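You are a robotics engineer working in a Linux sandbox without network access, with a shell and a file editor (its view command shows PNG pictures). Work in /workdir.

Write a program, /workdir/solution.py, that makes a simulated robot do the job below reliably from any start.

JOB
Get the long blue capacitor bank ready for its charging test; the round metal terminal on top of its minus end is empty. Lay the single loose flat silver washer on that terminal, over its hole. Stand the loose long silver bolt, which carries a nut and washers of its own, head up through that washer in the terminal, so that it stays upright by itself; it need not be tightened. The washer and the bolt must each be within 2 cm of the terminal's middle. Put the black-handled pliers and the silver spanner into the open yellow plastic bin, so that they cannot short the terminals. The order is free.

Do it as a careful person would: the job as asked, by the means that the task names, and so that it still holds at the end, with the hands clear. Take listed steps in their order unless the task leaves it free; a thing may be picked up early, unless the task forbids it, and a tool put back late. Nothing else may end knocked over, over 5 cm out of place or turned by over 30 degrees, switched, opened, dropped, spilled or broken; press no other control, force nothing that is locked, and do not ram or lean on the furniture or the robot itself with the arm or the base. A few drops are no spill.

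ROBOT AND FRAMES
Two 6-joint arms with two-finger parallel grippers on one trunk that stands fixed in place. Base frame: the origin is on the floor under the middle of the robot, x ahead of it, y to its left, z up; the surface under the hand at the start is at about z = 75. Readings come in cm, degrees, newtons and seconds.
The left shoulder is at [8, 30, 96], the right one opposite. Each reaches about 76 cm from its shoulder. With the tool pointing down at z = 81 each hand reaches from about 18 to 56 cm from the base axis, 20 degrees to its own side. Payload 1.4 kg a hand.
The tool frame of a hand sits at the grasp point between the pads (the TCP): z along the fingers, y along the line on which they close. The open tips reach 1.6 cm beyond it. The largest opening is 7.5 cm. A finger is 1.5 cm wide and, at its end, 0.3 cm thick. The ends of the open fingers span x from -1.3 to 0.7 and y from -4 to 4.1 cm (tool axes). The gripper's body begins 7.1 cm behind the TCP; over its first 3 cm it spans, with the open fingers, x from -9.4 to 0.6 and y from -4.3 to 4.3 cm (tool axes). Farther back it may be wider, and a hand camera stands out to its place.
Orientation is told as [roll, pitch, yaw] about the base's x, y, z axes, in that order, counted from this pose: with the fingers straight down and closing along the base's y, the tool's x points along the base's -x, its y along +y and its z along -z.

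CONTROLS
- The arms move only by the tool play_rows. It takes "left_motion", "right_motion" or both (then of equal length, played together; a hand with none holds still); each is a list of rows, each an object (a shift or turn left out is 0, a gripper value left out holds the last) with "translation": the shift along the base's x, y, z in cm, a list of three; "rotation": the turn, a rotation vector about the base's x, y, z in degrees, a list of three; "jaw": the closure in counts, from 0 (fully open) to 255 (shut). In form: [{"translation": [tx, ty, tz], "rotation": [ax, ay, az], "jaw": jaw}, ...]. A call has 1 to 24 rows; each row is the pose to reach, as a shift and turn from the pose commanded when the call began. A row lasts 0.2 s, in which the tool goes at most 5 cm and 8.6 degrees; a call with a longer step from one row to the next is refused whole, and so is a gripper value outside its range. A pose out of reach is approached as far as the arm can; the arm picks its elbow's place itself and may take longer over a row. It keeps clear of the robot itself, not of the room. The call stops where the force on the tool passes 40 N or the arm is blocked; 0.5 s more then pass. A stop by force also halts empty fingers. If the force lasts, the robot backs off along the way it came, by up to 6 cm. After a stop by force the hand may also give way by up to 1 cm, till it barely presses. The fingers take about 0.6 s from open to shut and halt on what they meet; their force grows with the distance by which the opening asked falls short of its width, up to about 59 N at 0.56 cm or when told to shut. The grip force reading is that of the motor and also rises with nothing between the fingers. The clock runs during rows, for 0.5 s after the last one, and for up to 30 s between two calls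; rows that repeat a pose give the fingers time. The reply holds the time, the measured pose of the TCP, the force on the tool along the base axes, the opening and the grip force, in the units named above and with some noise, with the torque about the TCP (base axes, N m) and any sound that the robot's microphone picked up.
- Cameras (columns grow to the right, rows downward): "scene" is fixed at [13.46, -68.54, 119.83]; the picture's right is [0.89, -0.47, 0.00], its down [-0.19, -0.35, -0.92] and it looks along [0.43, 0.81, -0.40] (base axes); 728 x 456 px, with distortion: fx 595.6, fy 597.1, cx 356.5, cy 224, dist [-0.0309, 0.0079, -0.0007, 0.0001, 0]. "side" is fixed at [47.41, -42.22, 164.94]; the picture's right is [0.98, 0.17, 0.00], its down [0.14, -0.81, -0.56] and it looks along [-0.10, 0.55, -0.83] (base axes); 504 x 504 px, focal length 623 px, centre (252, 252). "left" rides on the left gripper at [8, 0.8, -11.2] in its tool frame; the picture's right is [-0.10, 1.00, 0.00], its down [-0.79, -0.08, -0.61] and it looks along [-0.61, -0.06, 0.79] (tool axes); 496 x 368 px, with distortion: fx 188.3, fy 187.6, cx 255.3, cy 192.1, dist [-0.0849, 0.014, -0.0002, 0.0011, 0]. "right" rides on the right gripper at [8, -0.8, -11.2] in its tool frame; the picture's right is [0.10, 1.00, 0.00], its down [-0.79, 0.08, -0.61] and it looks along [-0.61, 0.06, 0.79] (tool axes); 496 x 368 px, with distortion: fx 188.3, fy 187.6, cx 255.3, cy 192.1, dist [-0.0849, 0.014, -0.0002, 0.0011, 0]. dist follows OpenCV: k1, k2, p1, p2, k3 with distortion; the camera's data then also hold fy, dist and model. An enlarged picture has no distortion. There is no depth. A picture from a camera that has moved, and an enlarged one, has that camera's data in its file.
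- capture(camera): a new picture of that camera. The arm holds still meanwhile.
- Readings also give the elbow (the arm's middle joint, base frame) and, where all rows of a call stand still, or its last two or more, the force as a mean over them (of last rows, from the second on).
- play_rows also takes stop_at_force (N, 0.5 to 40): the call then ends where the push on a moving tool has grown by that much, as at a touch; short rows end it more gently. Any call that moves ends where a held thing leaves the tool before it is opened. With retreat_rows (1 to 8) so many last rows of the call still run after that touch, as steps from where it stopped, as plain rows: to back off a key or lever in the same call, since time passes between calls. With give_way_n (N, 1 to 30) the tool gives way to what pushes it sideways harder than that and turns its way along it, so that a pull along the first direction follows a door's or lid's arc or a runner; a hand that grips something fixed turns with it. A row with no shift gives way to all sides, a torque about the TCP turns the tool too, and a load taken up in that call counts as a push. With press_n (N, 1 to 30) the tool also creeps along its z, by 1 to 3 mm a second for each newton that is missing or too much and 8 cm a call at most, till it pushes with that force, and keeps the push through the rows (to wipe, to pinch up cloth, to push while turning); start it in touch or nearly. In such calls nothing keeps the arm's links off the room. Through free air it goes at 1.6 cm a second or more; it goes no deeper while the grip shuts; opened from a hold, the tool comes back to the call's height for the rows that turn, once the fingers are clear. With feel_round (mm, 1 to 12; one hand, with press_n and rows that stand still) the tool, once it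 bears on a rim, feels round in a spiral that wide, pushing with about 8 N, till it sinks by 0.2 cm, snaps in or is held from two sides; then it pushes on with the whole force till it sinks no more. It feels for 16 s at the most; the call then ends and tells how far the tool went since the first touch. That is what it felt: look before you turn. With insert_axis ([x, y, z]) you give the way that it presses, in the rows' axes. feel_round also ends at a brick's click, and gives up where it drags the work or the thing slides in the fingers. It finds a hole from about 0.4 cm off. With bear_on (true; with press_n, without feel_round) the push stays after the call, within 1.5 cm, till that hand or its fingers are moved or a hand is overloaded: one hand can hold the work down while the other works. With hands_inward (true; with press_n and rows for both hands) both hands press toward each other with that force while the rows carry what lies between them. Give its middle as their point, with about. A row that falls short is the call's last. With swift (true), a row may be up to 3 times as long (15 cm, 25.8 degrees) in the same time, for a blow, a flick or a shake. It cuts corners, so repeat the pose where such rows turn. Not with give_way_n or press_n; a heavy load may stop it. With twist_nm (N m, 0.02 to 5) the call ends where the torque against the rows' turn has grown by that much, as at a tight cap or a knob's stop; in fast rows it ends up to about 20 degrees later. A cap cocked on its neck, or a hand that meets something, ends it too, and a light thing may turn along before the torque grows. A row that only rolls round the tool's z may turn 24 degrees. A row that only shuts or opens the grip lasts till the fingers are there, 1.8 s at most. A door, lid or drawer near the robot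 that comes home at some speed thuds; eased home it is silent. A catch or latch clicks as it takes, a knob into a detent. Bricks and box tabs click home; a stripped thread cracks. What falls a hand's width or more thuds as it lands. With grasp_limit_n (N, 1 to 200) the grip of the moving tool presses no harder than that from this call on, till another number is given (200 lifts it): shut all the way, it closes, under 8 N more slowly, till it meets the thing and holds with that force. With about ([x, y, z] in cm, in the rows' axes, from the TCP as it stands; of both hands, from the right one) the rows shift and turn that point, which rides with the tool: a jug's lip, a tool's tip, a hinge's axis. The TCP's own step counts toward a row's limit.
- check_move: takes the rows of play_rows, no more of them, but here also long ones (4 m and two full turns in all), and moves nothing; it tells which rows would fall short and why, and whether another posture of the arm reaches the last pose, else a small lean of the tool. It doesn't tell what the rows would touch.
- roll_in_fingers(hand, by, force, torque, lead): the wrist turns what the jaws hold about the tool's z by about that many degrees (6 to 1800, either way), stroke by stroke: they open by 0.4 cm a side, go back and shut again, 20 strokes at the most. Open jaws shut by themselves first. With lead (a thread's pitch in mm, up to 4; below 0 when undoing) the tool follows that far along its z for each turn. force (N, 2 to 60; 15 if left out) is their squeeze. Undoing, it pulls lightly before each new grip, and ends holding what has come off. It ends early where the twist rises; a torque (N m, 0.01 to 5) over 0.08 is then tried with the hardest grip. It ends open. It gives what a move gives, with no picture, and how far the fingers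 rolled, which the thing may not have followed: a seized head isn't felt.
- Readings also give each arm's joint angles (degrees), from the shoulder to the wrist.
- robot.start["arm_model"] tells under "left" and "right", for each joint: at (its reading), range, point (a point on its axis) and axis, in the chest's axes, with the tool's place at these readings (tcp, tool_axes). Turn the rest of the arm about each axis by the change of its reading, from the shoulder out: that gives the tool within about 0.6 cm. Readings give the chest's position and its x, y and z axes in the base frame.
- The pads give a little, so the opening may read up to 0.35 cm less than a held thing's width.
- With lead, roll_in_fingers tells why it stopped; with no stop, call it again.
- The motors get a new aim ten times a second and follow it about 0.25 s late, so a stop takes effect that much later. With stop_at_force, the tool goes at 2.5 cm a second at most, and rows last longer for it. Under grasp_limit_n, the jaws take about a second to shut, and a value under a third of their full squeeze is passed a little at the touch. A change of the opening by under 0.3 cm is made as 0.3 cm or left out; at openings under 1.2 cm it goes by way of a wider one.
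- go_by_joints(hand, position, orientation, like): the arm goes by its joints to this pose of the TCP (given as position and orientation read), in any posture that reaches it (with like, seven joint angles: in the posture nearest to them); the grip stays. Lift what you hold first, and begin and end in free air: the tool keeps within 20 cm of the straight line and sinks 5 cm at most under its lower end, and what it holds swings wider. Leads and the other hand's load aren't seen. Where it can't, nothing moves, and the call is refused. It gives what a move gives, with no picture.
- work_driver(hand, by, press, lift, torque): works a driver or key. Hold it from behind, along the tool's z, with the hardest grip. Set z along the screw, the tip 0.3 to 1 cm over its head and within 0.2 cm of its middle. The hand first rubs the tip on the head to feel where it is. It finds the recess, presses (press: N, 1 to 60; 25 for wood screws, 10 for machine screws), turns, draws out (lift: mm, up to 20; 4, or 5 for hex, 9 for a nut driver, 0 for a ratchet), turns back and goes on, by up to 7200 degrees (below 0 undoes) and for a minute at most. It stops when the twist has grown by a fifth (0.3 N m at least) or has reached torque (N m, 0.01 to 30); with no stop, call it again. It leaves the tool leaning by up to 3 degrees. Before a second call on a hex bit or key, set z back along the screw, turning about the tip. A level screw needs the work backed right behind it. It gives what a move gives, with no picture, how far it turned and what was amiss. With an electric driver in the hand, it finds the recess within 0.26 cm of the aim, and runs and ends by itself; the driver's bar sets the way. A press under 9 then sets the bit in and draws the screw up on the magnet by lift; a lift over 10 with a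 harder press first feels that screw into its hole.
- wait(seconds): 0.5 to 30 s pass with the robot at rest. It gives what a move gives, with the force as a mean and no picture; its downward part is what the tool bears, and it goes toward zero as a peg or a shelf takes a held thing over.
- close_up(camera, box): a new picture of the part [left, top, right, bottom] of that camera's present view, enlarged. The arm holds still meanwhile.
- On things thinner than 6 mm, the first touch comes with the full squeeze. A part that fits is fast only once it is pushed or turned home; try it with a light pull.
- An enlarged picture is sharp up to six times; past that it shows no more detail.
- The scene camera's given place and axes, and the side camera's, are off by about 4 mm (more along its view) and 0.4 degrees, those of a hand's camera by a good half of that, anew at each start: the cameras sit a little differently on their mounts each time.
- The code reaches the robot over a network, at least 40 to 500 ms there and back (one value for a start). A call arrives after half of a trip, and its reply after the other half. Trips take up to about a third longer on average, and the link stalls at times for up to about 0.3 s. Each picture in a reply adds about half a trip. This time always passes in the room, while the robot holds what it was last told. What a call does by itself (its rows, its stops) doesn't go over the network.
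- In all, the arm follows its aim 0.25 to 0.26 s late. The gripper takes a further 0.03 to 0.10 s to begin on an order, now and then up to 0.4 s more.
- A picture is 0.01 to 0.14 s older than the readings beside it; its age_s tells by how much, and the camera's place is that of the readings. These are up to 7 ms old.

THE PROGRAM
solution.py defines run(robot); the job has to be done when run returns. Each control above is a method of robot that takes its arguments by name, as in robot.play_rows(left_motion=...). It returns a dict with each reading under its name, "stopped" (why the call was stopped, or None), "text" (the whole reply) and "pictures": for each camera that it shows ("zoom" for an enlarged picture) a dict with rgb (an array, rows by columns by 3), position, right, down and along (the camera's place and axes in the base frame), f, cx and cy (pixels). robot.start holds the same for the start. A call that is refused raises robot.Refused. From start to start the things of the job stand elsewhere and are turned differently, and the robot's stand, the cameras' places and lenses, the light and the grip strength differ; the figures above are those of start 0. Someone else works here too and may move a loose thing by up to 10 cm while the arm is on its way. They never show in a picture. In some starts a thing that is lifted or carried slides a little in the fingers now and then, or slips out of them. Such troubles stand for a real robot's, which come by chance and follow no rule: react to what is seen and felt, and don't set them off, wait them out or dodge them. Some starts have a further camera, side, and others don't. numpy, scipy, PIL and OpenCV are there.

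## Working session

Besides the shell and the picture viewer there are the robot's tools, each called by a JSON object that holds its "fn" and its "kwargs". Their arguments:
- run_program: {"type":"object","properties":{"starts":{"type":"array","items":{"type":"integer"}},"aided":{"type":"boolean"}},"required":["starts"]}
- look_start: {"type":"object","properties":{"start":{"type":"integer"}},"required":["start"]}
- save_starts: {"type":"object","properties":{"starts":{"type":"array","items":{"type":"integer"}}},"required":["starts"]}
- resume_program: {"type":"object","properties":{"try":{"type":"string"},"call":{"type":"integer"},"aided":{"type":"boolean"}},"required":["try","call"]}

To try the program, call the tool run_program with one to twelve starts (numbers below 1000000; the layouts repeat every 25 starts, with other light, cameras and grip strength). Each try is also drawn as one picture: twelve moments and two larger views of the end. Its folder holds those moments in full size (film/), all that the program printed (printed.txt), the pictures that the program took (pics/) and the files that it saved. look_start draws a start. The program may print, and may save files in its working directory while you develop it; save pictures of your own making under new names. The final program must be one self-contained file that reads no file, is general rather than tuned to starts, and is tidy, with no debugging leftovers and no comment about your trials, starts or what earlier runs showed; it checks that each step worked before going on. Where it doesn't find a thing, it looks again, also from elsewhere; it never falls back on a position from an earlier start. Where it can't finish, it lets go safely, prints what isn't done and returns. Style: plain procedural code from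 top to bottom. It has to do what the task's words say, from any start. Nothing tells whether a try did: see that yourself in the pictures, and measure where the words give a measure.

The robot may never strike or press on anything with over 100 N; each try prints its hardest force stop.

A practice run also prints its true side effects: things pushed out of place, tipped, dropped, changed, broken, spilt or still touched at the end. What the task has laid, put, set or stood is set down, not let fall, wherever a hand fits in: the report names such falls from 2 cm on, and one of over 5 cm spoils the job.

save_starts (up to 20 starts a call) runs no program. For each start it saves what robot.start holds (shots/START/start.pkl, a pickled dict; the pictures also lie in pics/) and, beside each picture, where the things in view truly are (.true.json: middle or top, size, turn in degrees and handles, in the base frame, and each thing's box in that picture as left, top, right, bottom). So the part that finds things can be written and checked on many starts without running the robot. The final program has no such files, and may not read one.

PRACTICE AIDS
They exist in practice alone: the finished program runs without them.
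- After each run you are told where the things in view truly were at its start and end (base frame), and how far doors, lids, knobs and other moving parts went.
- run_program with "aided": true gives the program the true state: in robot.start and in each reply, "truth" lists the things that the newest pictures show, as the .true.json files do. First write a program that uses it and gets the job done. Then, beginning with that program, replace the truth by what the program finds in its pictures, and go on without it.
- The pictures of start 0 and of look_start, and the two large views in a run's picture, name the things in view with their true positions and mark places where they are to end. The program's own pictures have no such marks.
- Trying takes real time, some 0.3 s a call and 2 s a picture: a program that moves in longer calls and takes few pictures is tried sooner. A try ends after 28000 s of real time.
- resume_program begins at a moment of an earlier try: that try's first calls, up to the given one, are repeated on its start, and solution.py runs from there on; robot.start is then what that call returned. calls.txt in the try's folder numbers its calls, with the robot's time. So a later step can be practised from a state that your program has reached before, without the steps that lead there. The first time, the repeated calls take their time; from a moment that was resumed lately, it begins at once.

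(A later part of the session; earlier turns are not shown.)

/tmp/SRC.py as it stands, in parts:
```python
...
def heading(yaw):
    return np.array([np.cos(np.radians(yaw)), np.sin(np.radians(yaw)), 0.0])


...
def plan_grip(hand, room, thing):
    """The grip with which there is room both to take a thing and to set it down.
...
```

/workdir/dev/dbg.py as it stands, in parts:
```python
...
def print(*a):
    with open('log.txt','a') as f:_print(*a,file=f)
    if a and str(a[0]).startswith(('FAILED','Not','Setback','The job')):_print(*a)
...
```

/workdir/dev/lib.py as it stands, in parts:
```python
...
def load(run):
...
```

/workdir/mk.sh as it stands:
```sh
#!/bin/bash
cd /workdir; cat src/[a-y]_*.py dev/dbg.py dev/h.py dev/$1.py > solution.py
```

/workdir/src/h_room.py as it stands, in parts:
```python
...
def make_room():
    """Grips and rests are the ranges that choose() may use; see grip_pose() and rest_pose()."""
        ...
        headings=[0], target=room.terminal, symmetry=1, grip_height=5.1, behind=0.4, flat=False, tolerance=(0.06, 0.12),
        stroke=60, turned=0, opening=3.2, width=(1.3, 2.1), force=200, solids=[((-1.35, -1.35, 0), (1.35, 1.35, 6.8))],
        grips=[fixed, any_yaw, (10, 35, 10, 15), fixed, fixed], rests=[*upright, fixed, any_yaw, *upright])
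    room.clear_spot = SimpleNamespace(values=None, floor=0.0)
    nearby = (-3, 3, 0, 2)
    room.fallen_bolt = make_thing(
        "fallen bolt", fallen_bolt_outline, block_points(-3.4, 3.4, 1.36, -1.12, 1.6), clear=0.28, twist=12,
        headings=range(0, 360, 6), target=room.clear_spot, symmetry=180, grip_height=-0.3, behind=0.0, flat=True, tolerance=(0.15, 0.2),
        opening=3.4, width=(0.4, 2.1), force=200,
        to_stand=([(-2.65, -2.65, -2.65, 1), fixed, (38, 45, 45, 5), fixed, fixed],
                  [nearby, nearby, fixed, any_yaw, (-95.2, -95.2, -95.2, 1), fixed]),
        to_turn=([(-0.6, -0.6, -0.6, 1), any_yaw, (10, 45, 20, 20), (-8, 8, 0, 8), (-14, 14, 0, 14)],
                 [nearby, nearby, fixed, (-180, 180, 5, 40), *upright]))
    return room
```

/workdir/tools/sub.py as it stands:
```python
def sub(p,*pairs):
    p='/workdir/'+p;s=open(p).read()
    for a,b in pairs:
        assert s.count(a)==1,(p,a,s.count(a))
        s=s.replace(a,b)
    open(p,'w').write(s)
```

```bash
cd /workdir && python3 - <<'E'
exec(open('tools/sub.py').read())
sub('src/h_room.py',('opening=3.4, width=(0.4, 2.1)','opening=4.0, width=(0.4, 2.9)'),('(-0.6, -0.6, -0.6, 1), any_yaw, (10, 45, 20, 20)','(-0.6, 2.65, -0.6, 2), any_yaw, (0, 45, 20, 20)'))
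E
cat > /tmp/f6.py <<'E'
exec(open('/workdir/dev/lib.py').read())
hands,st,_=pickle.load(open('runs/037_start21/washer.pkl','rb'))
_c=choose
def choose(c,r):
    o=_c(c,r);L[0]=o;return o
L=[0]
for sh in eval(sys.argv[1]):
  room=make_room();sh=np.array(sh)
  for k,(v,g) in st['things'].items():getattr(room,k).values=v.copy();getattr(room,k).values[:2]+=sh
  room.bolt.values=None;f=room.fallen_bolt;room.clear_spot.values=np.r_[np.array([37.3,5.1])+sh,75,0,0,0,0]
  for a in range(-120,121,30):
    r=min(4.7,7.3/max(np.cos(np.radians(a-8)),.1)-3.4)
    f.values=np.r_[(np.array([29,20,0])+r*heading(a))[:2]+sh,76.12,0,0,a+180,0];out=[]
    for k in range(4):
      for name in('to_stand','to_turn'):
        f.grips,f.rests=getattr(f,name)
        try:plan_grip(hands[0],room,f);ok=True;break
        except NoWay:ok=False
      v=L[0][0];out.append('%s%s s%.1f p%d ->%d (%.1f)'%(name[3:],'' if ok else ' NO',v[0],v[2],v[8],L[0][1]))
      if not ok or name=='to_stand':break
      f.values=np.r_[room.clear_spot.values[:2]+v[5:7],76.12,0,0,v[8],0]
    print(sh,a,' | '.join(out),flush=True)
E
python3 /tmp/f6.py "[(0,0),(0,5)]" > /tmp/a.txt & python3 /tmp/f6.py "[(10,-5),(10,5)]" > /tmp/b.txt; wait; cat /tmp/a.txt /tmp/b.txt
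```

```text
[0 0] -120 turn s-0.6 p16 ->-1 (0.5) | stand s-2.6 p45 ->-128 (1.4)
[0 0] -90 turn s-0.6 p9 ->28 (0.8) | stand s-2.6 p45 ->-128 (1.7)
[0 0] -60 turn s0.2 p0 ->23 (1.7) | stand s-2.6 p45 ->-128 (1.7)
[0 0] -30 turn NO s-0.6 p11 ->29 (12.9)
[0 0] 0 turn s1.0 p37 ->45 (2.6) | stand s-2.6 p44 ->-129 (1.8)
[0 0] 30 turn s1.2 p45 ->117 (1.5) | turn s-0.6 p11 ->29 (0.8) | stand s-2.6 p45 ->-128 (1.7)
[0 0] 60 turn s0.7 p0 ->3 (0.7) | stand s-2.6 p45 ->-128 (1.5)
[0 0] 90 stand s-2.6 p42 ->-129 (2.7)
[0 0] 120 turn s-0.5 p14 ->0 (0.4) | stand s-2.6 p45 ->-128 (1.4)
[0 5] -120 stand s-2.6 p38 ->-123 (3.5)
[0 5] -90 turn s-0.4 p11 ->-1 (0.6) | stand s-2.6 p44 ->-120 (1.3)
[0 5] -60 turn s1.2 p0 ->0 (1.2) | stand s-2.6 p44 ->-120 (1.3)
[0 5] -30 turn NO s-0.6 p7 ->32 (13.0)
[0 5] 0 turn NO s-0.6 p7 ->32 (12.9)
[0 5] 30 turn NO s-0.6 p7 ->32 (13.0)
[0 5] 60 turn s0.7 p0 ->2 (0.7) | stand s-2.6 p44 ->-120 (1.3)
[0 5] 90 turn s-0.5 p15 ->0 (0.5) | stand s-2.6 p44 ->-120 (1.3)
[0 5] 120 stand s-2.6 p42 ->-121 (3.1)
[10 -5] -120 stand s-2.6 p39 ->-140 (3.1)
[10 -5] -90 turn s-0.2 p12 ->-2 (0.9) | stand s-2.6 p45 ->-139 (1.7)
[10 -5] -60 turn s0.9 p3 ->29 (1.9) | stand s-2.6 p45 ->-139 (2.1)
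[10 -5] -30 turn s0.9 p45 ->109 (1.1) | turn s-0.6 p7 ->29 (1.0) | stand s-2.6 p45 ->-139 (2.0)
[10 -5] 0 turn s0.7 p39 ->108 (1.3) | turn s-0.6 p9 ->30 (1.4) | stand s-2.6 p45 ->-139 (2.1)
[10 -5] 30 turn s1.2 p45 ->117 (1.5) | turn s-0.6 p9 ->30 (1.2) | stand s-2.6 p45 ->-139 (2.1)
[10 -5] 60 turn NO s-0.6 p16 ->-1 (12.7)
[10 -5] 90 stand s-2.6 p44 ->-140 (2.8)
[10 -5] 120 stand s-2.6 p45 ->-139 (1.8)
[10  5] -120 stand s-2.6 p45 ->-121 (2.0)
[10  5] -90 turn s-0.5 p16 ->0 (0.5) | stand s-2.6 p45 ->-121 (1.4)
[10  5] -60 turn s0.5 p0 ->1 (1.2) | stand s-2.6 p45 ->-121 (1.4)
[10  5] -30 turn s0.9 p45 ->109 (1.3) | turn s-0.6 p0 ->36 (0.8) | stand s-2.6 p45 ->-121 (1.8)
[10  5] 0 turn s0.4 p40 ->107 (1.4) | turn s-0.6 p0 ->37 (0.8) | stand s-2.6 p45 ->-121 (1.9)
[10  5] 30 turn s1.1 p43 ->-110 (2.1) | turn s1.4 p21 ->50 (2.1) | stand s-2.6 p45 ->-121 (2.0)
[10  5] 60 turn s0.4 p0 ->-3 (1.0) | stand s-2.6 p45 ->-121 (1.4)
[10  5] 90 stand s-2.6 p39 ->-123 (3.4)
[10  5] 120 stand s-2.6 p45 ->-121 (1.9)
```

```bash
cd /workdir && python3 - <<'E'
exec(open('tools/sub.py').read())
sub('src/h_room.py',('(-0.6, 2.65, -0.6, 2), any_yaw, (0, 45, 20, 20)','(-0.6, 2.65, -0.6, 2.5), any_yaw, (0, 45, 20, 40)'),('(-180, 180, 5, 40)','(-180, 180, 5, 70)'))
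E
python3 /tmp/f6.py "[(0,0),(0,5)]" > /tmp/a.txt & python3 /tmp/f6.py "[(10,-5),(5,5)]" > /tmp/b.txt; wait; cat /tmp/a.txt /tmp/b.txt | cut -c1-150
```

```text
[0 0] -120 turn s-0.6 p13 ->-5 (0.5) | stand s-2.6 p45 ->-128 (1.4)
[0 0] -90 turn s-0.6 p0 ->25 (0.6) | stand s-2.6 p45 ->-128 (1.7)
[0 0] -60 turn s0.2 p0 ->24 (1.6) | stand s-2.6 p45 ->-128 (1.7)
[0 0] -30 turn s1.4 p44 ->123 (2.6) | turn s-0.6 p0 ->25 (0.6) | stand s-2.6 p45 ->-128 (1.7)
[0 0] 0 turn s0.1 p45 ->130 (0.7) | turn s-0.6 p0 ->25 (0.5) | stand s-2.6 p45 ->-128 (1.7)
[0 0] 30 turn s1.3 p45 ->136 (1.0) | turn s-0.6 p0 ->25 (0.5) | stand s-2.6 p45 ->-128 (1.7)
[0 0] 60 turn s1.2 p0 ->-4 (0.6) | stand s-2.6 p45 ->-128 (1.5)
[0 0] 90 stand s-2.6 p42 ->-129 (2.7)
[0 0] 120 turn s-0.4 p7 ->-4 (0.3) | stand s-2.6 p45 ->-128 (1.4)
[0 5] -120 stand s-2.6 p38 ->-123 (3.5)
[0 5] -90 turn s-0.4 p6 ->-4 (0.5) | stand s-2.6 p44 ->-120 (1.2)
[0 5] -60 turn s1.4 p0 ->-2 (1.0) | stand s-2.6 p45 ->-120 (1.2)
[0 5] -30 turn s1.5 p43 ->127 (3.2) | turn s-0.6 p0 ->30 (0.6) | stand s-2.6 p45 ->-120 (1.6)
[0 5] 0 turn s0.3 p44 ->-128 (3.0) | turn s-0.1 p20 ->-5 (1.0) | stand s-2.6 p45 ->-120 (1.2)
[0 5] 30 turn s1.7 p45 ->135 (1.1) | turn s-0.6 p0 ->30 (0.6) | stand s-2.6 p45 ->-120 (1.6)
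[0 5] 60 turn s1.2 p0 ->-6 (0.7) | stand s-2.6 p45 ->-120 (1.3)
[0 5] 90 turn s-0.6 p9 ->-2 (0.4) | stand s-2.6 p44 ->-120 (1.3)
[0 5] 120 stand s-2.6 p42 ->-121 (3.1)
[10 -5] -120 stand s-2.6 p39 ->-140 (3.1)
[10 -5] -90 turn s-0.6 p0 ->29 (0.7) | stand s-2.6 p45 ->-139 (2.0)
[10 -5] -60 turn s0.2 p17 ->101 (0.7) | turn s-0.6 p8 ->30 (1.4) | stand s-2.6 p45 ->-139 (2.1)
[10 -5] -30 turn s1.5 p45 ->131 (0.6) | turn s-0.6 p8 ->30 (1.3) | stand s-2.6 p45 ->-139 (2.1)
[10 -5] 0 turn s0.4 p45 ->132 (0.6) | turn s-0.6 p8 ->30 (1.3) | stand s-2.6 p45 ->-139 (2.1)
[10 -5] 30 turn s1.3 p45 ->136 (1.0) | turn s-0.5 p18 ->106 (0.2) | turn s-0.6 p7 ->30 (1.3) | stand s-2.6 p45 ->-139 (2.1)
[10 -5] 60 turn s1.7 p45 ->138 (1.6) | turn s-0.5 p18 ->107 (0.2) | turn s-0.5 p7 ->30 (1.3) | stand s-2.6 p45 ->-139 (2.1)
[10 -5] 90 stand s-2.6 p44 ->-140 (2.8)
[10 -5] 120 stand s-2.6 p45 ->-139 (1.8)
[5 5] -120 stand s-2.6 p43 ->-120 (2.0)
[5 5] -90 turn s-0.5 p9 ->-2 (0.5) | stand s-2.6 p45 ->-120 (1.3)
[5 5] -60 turn s1.0 p0 ->-10 (0.9) | stand s-2.6 p45 ->-120 (1.3)
[5 5] -30 turn s1.4 p45 ->132 (0.6) | turn s-0.6 p0 ->33 (0.7) | stand s-2.6 p45 ->-120 (1.7)
[5 5] 0 turn s0.4 p45 ->132 (0.6) | turn s-0.6 p0 ->33 (0.7) | stand s-2.6 p45 ->-120 (1.7)
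[5 5] 30 turn s1.3 p45 ->136 (0.9) | turn s-0.6 p0 ->34 (0.7) | stand s-2.6 p45 ->-120 (1.7)
[5 5] 60 turn s1.2 p0 ->-6 (0.7) | stand s-2.6 p45 ->-120 (1.4)
[5 5] 90 stand s-2.6 p38 ->-123 (6.2)
[5 5] 120 stand s-2.6 p45 ->-120 (1.8)
```

```bash
cd /workdir && ./mk.sh k3
```

```text
(no output)
```

{"fn": "resume_program", "kwargs": {"try": "037_start21", "call": 274, "aided": true}}

```text
start 21: the program crashed; ended at 1318 s after 610 calls; force stops 0; side effects: minus bolt tipped; picture: runs/038_start21/film.png
truly, at the start (base frame, cm): washer middle [48.0, 5.0, 75.1], turned -90.0 degrees; supercapacitor bank middle [38.5, 29.9, 82.1], turned -82.0 degrees; minus terminal bolt middle [29.0, 20.0, 78.4], turned -90.0 degrees; pliers middle [33.8, 5.1, 75.6], turned 81.0 degrees; parts bin middle [48.0, -17.0, 81.2], turned -90.0 degrees; spanner middle [29.6, -16.2, 75.4], turned 89.0 degrees; marker pen middle [42.0, -39.0, 75.9], turned 7.0 degrees; minus terminal nut middle [29.0, 20.0, 76.5], turned to 90.0 degrees (shut 0.0, open 12470.0); minus terminal washer middle [29.0, 20.0, 75.8], slid to -0.02 (shut 0.0, open 4.3); plus terminal washer middle [36.3, 45.6, 89.4], slid to -0.0 (shut 0.0, open 2.7); plus spring washer middle [36.3, 45.6, 89.6], slid to 0.03 (shut 0.0, open 2.8); plus terminal nut middle [36.3, 45.6, 90.0], turned to 90.0 degrees (shut 0.0, open 7862.0); plus terminal bolt middle [36.3, 45.6, 91.1], turned -82.0 degrees; glass fuse middle [52.0, -28.5, 75.3], turned -65.0 degrees; pen middle [40.0, -46.0, 75.5], turned -6.0 degrees; ceramic fuse middle [56.0, -29.7, 75.3], turned -105.0 degrees
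truly, at the end (base frame, cm): washer middle [40.9, 13.3, 89.4], turned -107.0 degrees; supercapacitor bank middle [38.5, 29.9, 82.1], turned -82.0 degrees; minus terminal bolt middle [44.1, 0.9, 76.1], turned -174.0 degrees; pliers middle [47.9, -17.2, 76.5], turned 1.0 degrees; parts bin middle [48.1, -17.1, 81.2], turned -90.0 degrees; spanner middle [47.8, -19.7, 75.8], turned -4.0 degrees; plus terminal bolt middle [36.3, 45.6, 91.1], turned -82.0 degrees; plus terminal nut middle [36.3, 45.6, 90.0], turned to 90.0 degrees (shut 0.0, open 7862.0); plus terminal washer middle [36.3, 45.6, 89.4], slid to -0.0 (shut 0.0, open 2.7); adapter plus wire middle [46.4, 39.0, 75.4]; marker pen middle [42.0, -39.0, 75.9], turned 7.0 degrees; adapter minus wire middle [48.0, 31.6, 75.2]; unmarked bare wire end middle [43.9, 20.4, 75.1], turned -90.0 degrees; pen middle [40.0, -46.0, 75.5], turned -6.0 degrees; red clip lead middle [50.1, 39.0, 75.8]; red meter lead middle [51.8, 29.3, 76.4]
truly, parts that move: minus terminal nut turns from 0 (shut) to 12470 (open) degrees: 90 at the start, 90 to 90 on the way, 90 at the end; minus terminal washer slides from 0 (shut) to 43 (open) mm: -0.2 at the start, -0.2 to 0 on the way, 0 at the end; plus terminal washer slides from 0 (shut) to 27 (open) mm: -0 at the start, -0 to -0 on the way, -0 at the end; plus spring washer slides from 0 (shut) to 28 (open) mm: 0.3 at the start, 0.3 to 0.3 on the way, 0.3 at the end; plus terminal nut turns from 0 (shut) to 7862 (open) degrees: 90 at the start, 90 to 90 on the way, 90 at the end; pliers handle turns from 0 (shut) to 34 (open) degrees: 5 at the start, -0 to 5 on the way, 0.2 at the end; black alligator clip lever turns from 0 (shut) to 38 (open) degrees: -0 at the start, -0 to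 -0 on the way, -0 at the end; multimeter range dial turns from 0 (shut) to 180 (open) degrees: 54 at the start, 54 to 54 on the way, 54 at the end
)
    ~~~~~~~~~~^^^^^^^^^^^^
  File "solution.py", line 1386, in raise_bolt
    carry(hand, raised(hand, pose, 3))
    ~~~~~^^^^^^^^^^^^^^^^^^^^^^^^^^^^^
  File "solution.py", line 1203, in carry
    travel(hand, pose, BENCH + TERMINAL[2] + 5.5 + hand.load.height + hand.load.grip_height, step=2.5)
    ~~~~~~^^^^^^^^^^^^^^^^^^^^^^^^^^^^^^^^^^^^^^^^^^^^^^^^^^^^^^^^^^^^^^^^^^^^^^^^^^^^^^^^^^^^^^^^^^^^
  File "solution.py", line 290, in travel
    move(hand, *up[1:], *across, *down, step=step)
    ~~~~^^^^^^^^^^^^^^^^^^^^^^^^^^^^^^^^^^^^^^^^^^
  File "solution.py", line 276, in move
    play(hand, rows + poses[-1:])
    ~~~~^^^^^^^^^^^^^^^^^^^^^^^^^
  File "solution.py", line 259, in play
    raise trouble(f"the {hand.name} arm stopped: {hand.reading['stopped'] or 'out of reach'}")
<run_path>.Slipped: the left arm stopped: stopped in row 5 (left hand): the held thing left the tool; the commanded pose is now the measured one

During handling of the above exception, another exception occurred:

Traceback (most recent call last):
  File "solution.py", line 1555, in run
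    try:go(robot)
        ~~^^^^^^^
  File "solution.py", line 1552, in go
    print('The job',persist(stand_bolt,room.bolt,hands,room))
                    ~~~~~~~^^^^^^^^^^^^^^^^^^^^^^^^^^^^^^^^^
  File "solution.py", line 1432, in persist
    withdraw(hand)
    ~~~~~~~~^^^^^^
  File "solution.py", line 1247, in withdraw
    action(hand)
    ~~~~~~^^^^^^
  File "solution.py", line 521, in park
    travel(hand, (np.array([28.0, hand.side * 32, CRUISE]), attitude(0, 10)), step=4.0)
    ~~~~~~^^^^^^^^^^^^^^^^^^^^^^^^^^^^^^^^^^^^^^^^^^^^^^^^^^^^^^^^^^^^^^^^^^^^^^^^^^^^^
  File "solution.py", line 290, in travel
    move(hand, *up[1:], *across, *down, step=step)
    ~~~~^^^^^^^^^^^^^^^^^^^^^^^^^^^^^^^^^^^^^^^^^^
  File "solution.py", line 276, in move
    play(hand, rows + poses[-1:])
    ~~~~^^^^^^^^^^^^^^^^^^^^^^^^^
  File "solution.py", line 253, in play
    hand.reading = hand.robot.play_rows(**{hand.name + "_motion": rows}, **options)
                   ~~~~~~~~~~~~~~~~~~~~^^^^^^^^^^^^^^^^^^^^^^^^^^^^^^^^^^^^^^^^^^^^
  File "solution.py", line 1463, in g
    if CALLS[0]>CAP[0]:raise RuntimeError('call cap')
                       ^^^^^^^^^^^^^^^^^^^^^^^^^^^^^^
RuntimeError: call cap
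```

```bash
cd /workdir && cut -c1-230 runs/038_start21/log.txt | grep -v settle | head -70
```

```text
  247 bolt MISS 0.11 [27.34 19.62 74.94 -0.01 -0.02  0.    0.  ] d [-1.5  -0.38 -0.06  0.  ] w 1.61 tip [26.95 20.79 99.34] [32.4, 16.7, 76.1] -139.0 95
  250 bolt MISS 0.24 [40.41 13.3  89.15 -0.02 -0.04  0.    0.  ] d [-0.41 -0.13 -0.34  0.  ] w 1.61 tip [ 39.31  14.21 100.44] [32.4, 16.7, 76.1] -139.0 95
  259 bolt MISS 0.09 [38.02 14.88 75.   -0.03  0.02  0.    0.  ] d [-0.31  0.05 -0.    0.  ] w 1.61 tip [28.65 16.59 99.3 ] [32.4, 16.7, 76.1] -139.0 95
  262 fallen bolt ok   0.43 [ 32.35  16.59  75.57   0.     0.   136.81   0.  ] d [ 0.18  0.25 -0.55 -1.19] w 1.61 tip [30.38 17.22 99.36] [32.4, 16.7, 76.1] -139.0 95
  plan [  -2.6    0.    45.     0.     0.    -0.2   -0.5    0.  -125.3  -95.2    0. ] 1822.1
  plan [   1.4  131.7   44.     3.5   -4.9    0.2   -1.3    0.  -131.4    0.     0. ] 2.6
  266 fallen bolt ok   0.39 [ 32.27  16.76  76.3    0.     0.   136.68   0.  ] d [-0.08  0.17  0.74 -0.14] w 4.0 tip [31.55 17.5  80.62] [32.4, 16.7, 76.1] -139.0 95
  269 fallen bolt ok   0.39 [ 32.37  16.82  76.36   0.     0.   137.76   0.  ] d [0.1  0.06 0.06 1.08] w 4.0 tip [31.13 17.78 77.76] [32.4, 16.7, 76.1] -139.0 95
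  273 fallen bolt ok   0.53 [ 32.45  16.81  76.35   0.     0.   137.74   0.  ] d [ 0.08 -0.   -0.01 -0.02] w 4.0 tip [31.24 17.82 76.  ] [32.4, 16.7, 76.1] -139.0 95
  283 fallen bolt held 0.43 0.39 [ 32.25  16.58  76.35  -0.05   0.05 137.48   0.  ] w 2.67 in [-1.56  0.14  1.85] [32.3, 16.5, 76.1] 95
  287 fallen bolt held 0.40 0.35 [ 32.6   16.83  79.16  -0.02   0.03 139.9    0.  ] w 2.67 in [-1.58  0.22  1.97] [32.5, 16.9, 78.9] 96
  plan [   0.3   -1.5    0.  -122.6    0.     0. ] 1.5
  293 fallen bolt held 0.37 0.39 [  37.83    5.47   79.57   -0.01    0.04 -121.53    0.  ] w 2.67 in [-1.3   0.32  1.71] [38.1, 5.3, 79.3] 98
  299 fallen bolt held 0.30 0.32 [  38.3     6.12   76.98    0.      0.   -121.92    0.  ] w 2.67 in [-1.49  0.33  2.05] [38.3, 5.6, 76.8] 97
  305 fallen bolt held 0.32 0.32 [  38.56    5.53   76.58   -0.03    0.02 -122.93    0.  ] w 2.67 in [-1.56  0.3   2.04] [38.6, 5.1, 76.4] 98
  314 fallen bolt ok   0.49 [  38.9     5.25   75.62    0.      0.   -123.56    0.  ] d [ 0.88 -0.73 -0.5  -0.93] w 4.28 tip [35.13  8.08 98.99] [38.8, 5.1, 76.1] -40.0 95
  plan [  -2.6    0.    44.8    0.     0.    -0.2   -0.5    0.  -125.3  -95.2    0. ] 14.1
  plan [  2.1 -52.9   0.   -4.9 -10.3  -0.1  -0.6   0.  -38.3   0.    0. ] 0.7
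  319 fallen bolt ok   0.36 [  38.66    5.17   75.82    0.      0.   -123.47    0.  ] d [-0.24 -0.08  0.2   0.09] w 3.97 tip [37.93  3.43 80.92] [38.8, 5.1, 76.1] -40.0 95
  325 fallen bolt ok   0.38 [  38.61    5.11   75.84    0.      0.   -123.69    0.  ] d [-0.05 -0.06  0.02 -0.22] w 3.97 tip [37.5   3.55 77.34] [38.8, 5.1, 76.1] -40.0 95
  328 fallen bolt ok   0.39 [  38.62    5.05   75.89    0.      0.   -124.      0.  ] d [ 0.02 -0.06  0.05 -0.31] w 3.97 tip [37.52  3.42 75.7 ] [38.8, 5.1, 76.1] -40.0 95
  337 fallen bolt held 0.42 0.40 [  38.76    4.91   75.58    0.01   -0.   -120.95    0.  ] w 2.64 in [ 2.54 -0.49  1.03] [39.0, 5.0, 76.2] 96
  341 fallen bolt held 0.45 0.45 [  38.64    5.39   78.05    0.01   -0.07 -122.35    0.  ] w 2.64 in [ 2.65 -0.5   0.88] [38.7, 5.3, 78.2] 95
  plan [ -0.   -0.5   0.  -29.6   0.    0. ] 0.1
  346 fallen bolt held 0.30 0.27 [ 37.69   6.52  79.98   0.01  -0.02 -26.76   0.  ] w 2.6 in [ 2.65 -0.75  0.51] [37.7, 6.3, 79.9] 100
  352 fallen bolt held 0.36 0.36 [ 37.57   7.02  77.14   0.02  -0.02 -28.49   0.  ] w 2.6 in [ 2.67 -0.71  0.34] [37.6, 6.7, 76.8] 100
  358 fallen bolt held 0.34 0.34 [ 37.85   6.47  75.87  -0.09   0.06 -28.63   0.  ] w 2.6 in [ 2.33 -0.91  0.99] [37.7, 6.6, 76.3] 99
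  367 fallen bolt ok   0.45 [ 37.22   6.87  75.67   0.    -0.   -30.14   0.  ] d [-0.45 -0.05 -0.45 -0.51] w 4.19 tip [35.07  9.04 99.08] [37.4, 7.0, 76.1] 54.0 95
  plan [  -2.6    0.    45.     0.     0.    -0.2   -0.5    0.  -125.3  -95.2    0. ] 13.3
  plan [  1.2 -39.4   0.    2.8  -1.7   0.1  -0.6   0.  -36.3   0.    0. ] 0.4
  371 fallen bolt ok   0.40 [ 37.34   6.96  75.88   0.    -0.   -30.11   0.  ] d [0.12 0.09 0.21 0.03] w 3.88 tip [38.5   6.14 80.96] [37.4, 7.0, 76.1] 54.0 95
  375 fallen bolt ok   0.37 [ 37.39   7.06  76.18   0.    -0.   -29.83   0.  ] d [0.05 0.1  0.3  0.27] w 3.88 tip [38.38  6.44 77.49] [37.4, 7.0, 76.1] 54.0 95
  379 fallen bolt ok   0.37 [ 37.46   7.11  76.16   0.    -0.   -29.45   0.  ] d [ 0.08  0.05 -0.02  0.38] w 3.88 tip [38.35  6.49 76.05] [37.4, 7.0, 76.1] 54.0 95
  389 fallen bolt held 0.43 0.43 [ 37.15   7.1   76.33   0.05  -0.06 -30.6    0.  ] w 2.67 in [ 1.89 -0.    0.29] [37.3, 6.8, 76.2] 96
  393 fallen bolt held 0.37 0.37 [ 37.07   7.27  78.89   0.07  -0.07 -30.94   0.  ] w 2.67 in [ 1.89 -0.01  0.28] [37.2, 6.9, 78.5] 95
  plan [  0.   -0.7   0.  -38.1   0.    0. ] 0.2
  397 fallen bolt held 0.37 0.37 [ 38.03   6.68  79.71  -0.     0.01 -37.25   0.  ] w 2.64 in [ 1.93 -0.03  0.19] [38.3, 6.4, 79.4] 101
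  403 fallen bolt held 0.39 0.39 [ 37.9    6.77  76.96   0.02   0.   -38.4    0.  ] w 2.64 in [ 1.79 -0.02  0.35] [38.0, 6.6, 76.7] 100
  409 fallen bolt held 0.37 0.37 [ 38.01   6.66  76.52   0.05  -0.03 -38.25   0.  ] w 2.64 in [ 1.81 -0.02  0.13] [38.2, 6.5, 76.3] 98
  418 fallen bolt ok   0.44 [ 37.88   6.89  75.7    0.     0.   -36.61   0.  ] d [ 0.14  0.2  -0.42  1.53] w 4.25 tip [35.08  8.71 99.14] [38.0, 6.9, 76.1] 47.0 95
  plan [  -2.6    0.    45.     0.     0.    -0.2   -0.5    0.  -125.3  -95.2    0. ] 13.3
  plan [  0.9   7.1   0.    1.8  -1.8  -0.   -0.7   0.  -38.8   0.    0. ] 0.3
  422 fallen bolt ok   0.41 [ 37.98   6.89  75.87   0.     0.   -36.85   0.  ] d [ 0.09 -0.    0.17 -0.24] w 3.94 tip [38.91  6.21 80.9 ] [38.0, 6.9, 76.1] 47.0 95
  425 fallen bolt ok   0.37 [ 38.01   6.92  76.16   0.     0.   -36.67   0.  ] d [0.03 0.04 0.29 0.17] w 3.94 tip [38.81  6.32 77.4 ] [38.0, 6.9, 76.1] 47.0 95
  429 fallen bolt ok   0.36 [ 38.01   6.92  76.22   0.     0.   -36.9    0.  ] d [ 0.   -0.    0.06 -0.22] w 3.94 tip [38.8   6.43 75.95] [38.0, 6.9, 76.1] 47.0 95
  439 fallen bolt held 0.40 0.42 [ 37.78   6.93  76.15   0.04  -0.04 -38.81   0.  ] w 2.64 in [ 1.63 -0.06  0.45] [37.8, 6.8, 76.2] 95
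  444 fallen bolt held 0.39 0.39 [ 37.81   7.1   78.57  -0.01  -0.03 -38.91   0.  ] w 2.64 in [ 1.48 -0.06  0.7 ] [37.7, 7.1, 78.7] 95
  plan [  0.   -0.7   0.  -40.6   0.    0. ] 0.1
  448 fallen bolt held 0.39 0.39 [ 38.14   6.62  79.34  -0.09   0.02 -39.62   0.  ] w 2.64 in [ 1.27 -0.01  0.95] [37.9, 6.6, 79.8] 96
  454 fallen bolt held 0.39 0.39 [ 37.61   6.77  77.35   0.04  -0.05 -41.26   0.  ] w 2.64 in [ 1.4  -0.05  0.71] [37.5, 6.7, 77.5] 91
  460 fallen bolt held 0.40 0.39 [ 37.61   6.8   76.16   0.02  -0.   -40.8    0.  ] w 2.64 in [ 1.42 -0.04  0.64] [37.5, 6.7, 76.2] 94
  469 fallen bolt ok   0.44 [ 37.41   6.58  75.72   0.     0.   -40.37   0.  ] d [-0.31 -0.17 -0.4   0.23] w 4.25 tip [35.07  8.77 99.  ] [37.6, 6.6, 76.1] 44.0 95
  plan [  -2.6    0.    45.     0.     0.    -0.2   -0.5    0.  -125.3  -95.2    0. ] 13.3
  plan [  0.6  50.2   0.    1.5  -1.1   0.   -0.7   0.  -41.3   0.    0. ] 0.2
  473 fallen bolt ok   0.41 [ 37.54   6.61  75.9    0.     0.   -40.52   0.  ] d [ 0.13  0.03  0.18 -0.14] w 3.94 tip [38.1   6.01 81.01] [37.6, 6.6, 76.1] 44.0 95
  476 fallen bolt ok   0.37 [ 37.62   6.7   76.22   0.     0.   -40.05   0.  ] d [0.08 0.09 0.32 0.46] w 3.94 tip [38.02  6.23 77.38] [37.6, 6.6, 76.1] 44.0 95
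  479 fallen bolt ok   0.38 [ 37.66   6.8   76.24   0.     0.   -40.12   0.  ] d [ 0.04  0.11  0.01 -0.07] w 3.94 tip [38.12  6.27 76.06] [37.6, 6.6, 76.1] 44.0 95
  489 fallen bolt held 0.41 0.40 [ 37.36   6.82  76.35   0.07  -0.06 -42.06   0.  ] w 2.64 in [1.38 0.01 0.25] [37.5, 6.5, 76.2] 95
  493 fallen bolt held 0.35 0.33 [ 37.39   7.04  78.93   0.09  -0.08 -42.05   0.  ] w 2.64 in [ 1.34 -0.01  0.32] [37.4, 6.7, 78.6] 95
  plan [  0.1  -1.    0.  -43.2   0.    0. ] 0.2
  497 fallen bolt held 0.37 0.37 [ 37.95   6.58  79.68  -0.03  -0.   -42.6    0.  ] w 2.64 in [1.49 0.05 0.12] [38.2, 6.2, 79.3] 102
  503 fallen bolt held 0.36 0.37 [ 37.75   6.48  76.92  -0.01  -0.   -43.08   0.  ] w 2.64 in [1.46 0.03 0.13] [37.9, 6.1, 76.5] 100
  509 fallen bolt held 0.36 0.36 [ 37.87   6.35  76.63   0.01  -0.04 -43.2    0.  ] w 2.64 in [1.46 0.04 0.01] [38.0, 5.9, 76.3] 98
Setback with the bolt: the bolt does not stay upright on the bench.
matches [858, 842]
  614 bolt MISS 0.16 [45.4  30.46 75.   -0.03 -0.04  0.    0.  ] d [-1.6  0.8 -0.   0. ] w 7.5 tip [43.38 29.81 99.54] [37.8, 6.1, 76.1] 41.0 95
  617 fallen bolt ok   0.44 [ 37.8    6.02  75.55   0.     0.   -43.87   0.  ] d [ 0.02 -0.46 -0.57 -0.63] w 7.5 tip [35.08  8.67 99.14] [37.8, 6.1, 76.1] 41.0 95
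  plan [  -2.6    0.    45.     0.     0.    -0.2   -0.5    0.  -125.3  -95.2    0. ] 13.3
  plan [  0.4  -7.5   0.    1.1  -0.5   0.   -0.8   0.  -43.1   0.    0. ] 0.2
  621 fallen bolt ok   0.40 [ 38.     6.01  75.31   0.     0.   -44.12   0.  ] d [ 0.2  -0.01 -0.24 -0.24] w 4.0 tip [38.25  5.59 80.83] [37.8, 6.1, 76.1] 41.0 95
```

```bash
cd /workdir && cut -c1-230 runs/038_start21/log.txt | grep -v settle | sed -n '71,200p' | grep -v ' ok .*w [34]'
```

```text
  638 fallen bolt held 0.42 0.40 [ 37.61   6.33  76.24   0.04  -0.05 -46.55   0.  ] w 2.64 in [1.44 0.08 0.22] [37.6, 6.0, 76.2] 96
  642 fallen bolt held 0.34 0.34 [ 37.58   6.57  78.43   0.04  -0.06 -46.67   0.  ] w 2.64 in [1.43 0.09 0.26] [37.6, 6.2, 78.2] 95
  plan [  0.1  -0.8   0.  -42.4   0.    0. ] 0.2
  646 fallen bolt held 0.38 0.34 [ 37.97   6.47  79.49  -0.02  -0.01 -42.13   0.  ] w 2.64 in [1.42 0.07 0.31] [38.0, 6.1, 79.3] 101
  650 fallen bolt held 0.39 0.39 [ 37.78   6.59  77.12  -0.01  -0.   -42.43   0.  ] w 2.64 in [1.41 0.07 0.3 ] [37.8, 6.2, 76.8] 101
  656 fallen bolt held 0.40 0.38 [ 37.74   6.58  76.55   0.01  -0.01 -42.49   0.  ] w 2.64 in [1.38 0.07 0.32] [37.7, 6.3, 76.4] 100
  plan [  -2.6    0.    45.     0.     0.    -0.2   -0.5    0.  -125.3  -95.2    0. ] 13.3
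  plan [  0.5  -9.7   0.    1.3  -0.7   0.   -0.8   0.  -41.3   0.    0. ] 0.2
  684 fallen bolt held 0.38 0.38 [ 37.52   6.43  76.23   0.07  -0.06 -43.58   0.  ] w 2.64 in [1.32 0.   0.28] [37.6, 6.3, 76.1] 95
  688 fallen bolt held 0.36 0.36 [ 37.4    6.65  78.92   0.09  -0.07 -43.86   0.  ] w 2.64 in [1.27 0.   0.29] [37.4, 6.5, 78.7] 95
  plan [  0.   -1.    0.  -43.8   0.    0. ] 0.2
  692 fallen bolt held 0.35 0.33 [ 37.87   6.38  79.75  -0.01   0.03 -43.6    0.  ] w 2.64 in [1.41 0.05 0.2 ] [37.9, 6.0, 79.5] 102
  699 fallen bolt held 0.36 0.35 [ 37.65   6.63  76.89  -0.01  -0.01 -43.43   0.  ] w 2.64 in [1.34 0.04 0.21] [37.7, 6.4, 76.6] 100
  705 fallen bolt held 0.37 0.37 [ 37.75   6.5   76.69  -0.01   0.   -43.11   0.  ] w 2.64 in [1.5  0.04 0.02] [37.9, 6.0, 76.4] 100
  plan [  -2.6    0.    45.     0.     0.    -0.2   -0.5    0.  -125.3  -95.2    0. ] 13.3
  plan [  0.4 -67.3   0.    0.9  -0.7  -0.   -0.8   0.  -43.4   0.    0. ] 0.2
  738 fallen bolt held 0.40 0.40 [ 37.72   6.11  76.03   0.04  -0.07 -46.73   0.  ] w 2.64 in [ 1.25 -0.02  0.43] [37.6, 6.1, 76.2] 95
  743 fallen bolt held 0.34 0.35 [ 37.5    6.53  78.38   0.02  -0.09 -46.11   0.  ] w 2.64 in [1.5  0.02 0.21] [37.5, 6.3, 78.1] 95
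  plan [ -0.1  -0.9   0.  -45.    0.    0. ] 0.2
  747 fallen bolt held 0.33 0.32 [ 37.86   6.37  79.69  -0.01   0.01 -45.14   0.  ] w 2.64 in [1.44 0.05 0.17] [37.9, 6.0, 79.5] 100
  753 fallen bolt held 0.39 0.40 [ 37.38   6.75  77.11  -0.02   0.   -44.64   0.  ] w 2.64 in [1.62 0.06 0.06] [37.5, 6.3, 76.7] 99
  759 fallen bolt held 0.41 0.41 [ 37.55   6.58  76.62   0.01  -0.01 -44.78   0.  ] w 2.64 in [1.61 0.07 0.06] [37.6, 6.1, 76.3] 98
  plan [  -2.6    0.    45.     0.     0.    -0.2   -0.5    0.  -125.3  -95.2    0. ] 13.3
  plan [  0.4 -67.3   0.    0.9  -0.7  -0.   -0.8   0.  -43.4   0.    0. ] 0.2
  788 fallen bolt held 0.42 0.40 [ 37.31   6.39  76.28   0.04  -0.07 -47.71   0.  ] w 2.64 in [1.57 0.06 0.19] [37.4, 6.1, 76.2] 96
  792 fallen bolt held 0.33 0.33 [ 37.21   6.59  78.46   0.03  -0.08 -47.85   0.  ] w 2.64 in [1.51 0.02 0.21] [37.2, 6.4, 78.2] 95
  plan [ -0.   -0.8   0.  -43.4   0.    0. ] 0.2
  796 fallen bolt held 0.34 0.29 [ 37.87   6.48  79.64   0.01  -0.   -43.73   0.  ] w 2.64 in [1.54 0.08 0.13] [37.9, 6.1, 79.4] 100
  802 fallen bolt held 0.38 0.37 [ 37.53   6.7   77.1   -0.     0.02 -42.86   0.  ] w 2.64 in [1.69 0.07 0.04] [37.6, 6.2, 76.7] 100
  808 fallen bolt held 0.41 0.37 [ 37.6    6.68  76.61   0.01  -0.   -43.29   0.  ] w 2.64 in [1.65 0.06 0.05] [37.7, 6.3, 76.3] 98
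  plan [  -2.6    0.    45.     0.     0.    -0.2   -0.5    0.  -125.3  -95.2    0. ] 13.3
  plan [  0.5  -9.7   0.    1.3  -0.7   0.   -0.8   0.  -41.3   0.    0. ] 0.2
  836 fallen bolt held 0.40 0.38 [ 37.69   6.26  75.89   0.01  -0.01 -47.19   0.  ] w 2.64 in [1.32 0.03 0.59] [37.5, 6.3, 76.2] 95
  841 fallen bolt held 0.35 0.35 [ 37.62   6.47  77.81  -0.01   0.01 -47.78   0.  ] w 2.64 in [1.26 0.03 0.71] [37.4, 6.5, 78.0] 95
  plan [  0.   -0.7   0.  -42.4   0.    0. ] 0.1
   call 842 play_rows stopped: stopped in row 5 (left hand): the held thing left the tool; the commanded pose is now the measured one
Setback with the bolt: the left arm stopped: stopped in row 5 (left hand): the held thing left the tool; the commanded pose is now the measured one.
```

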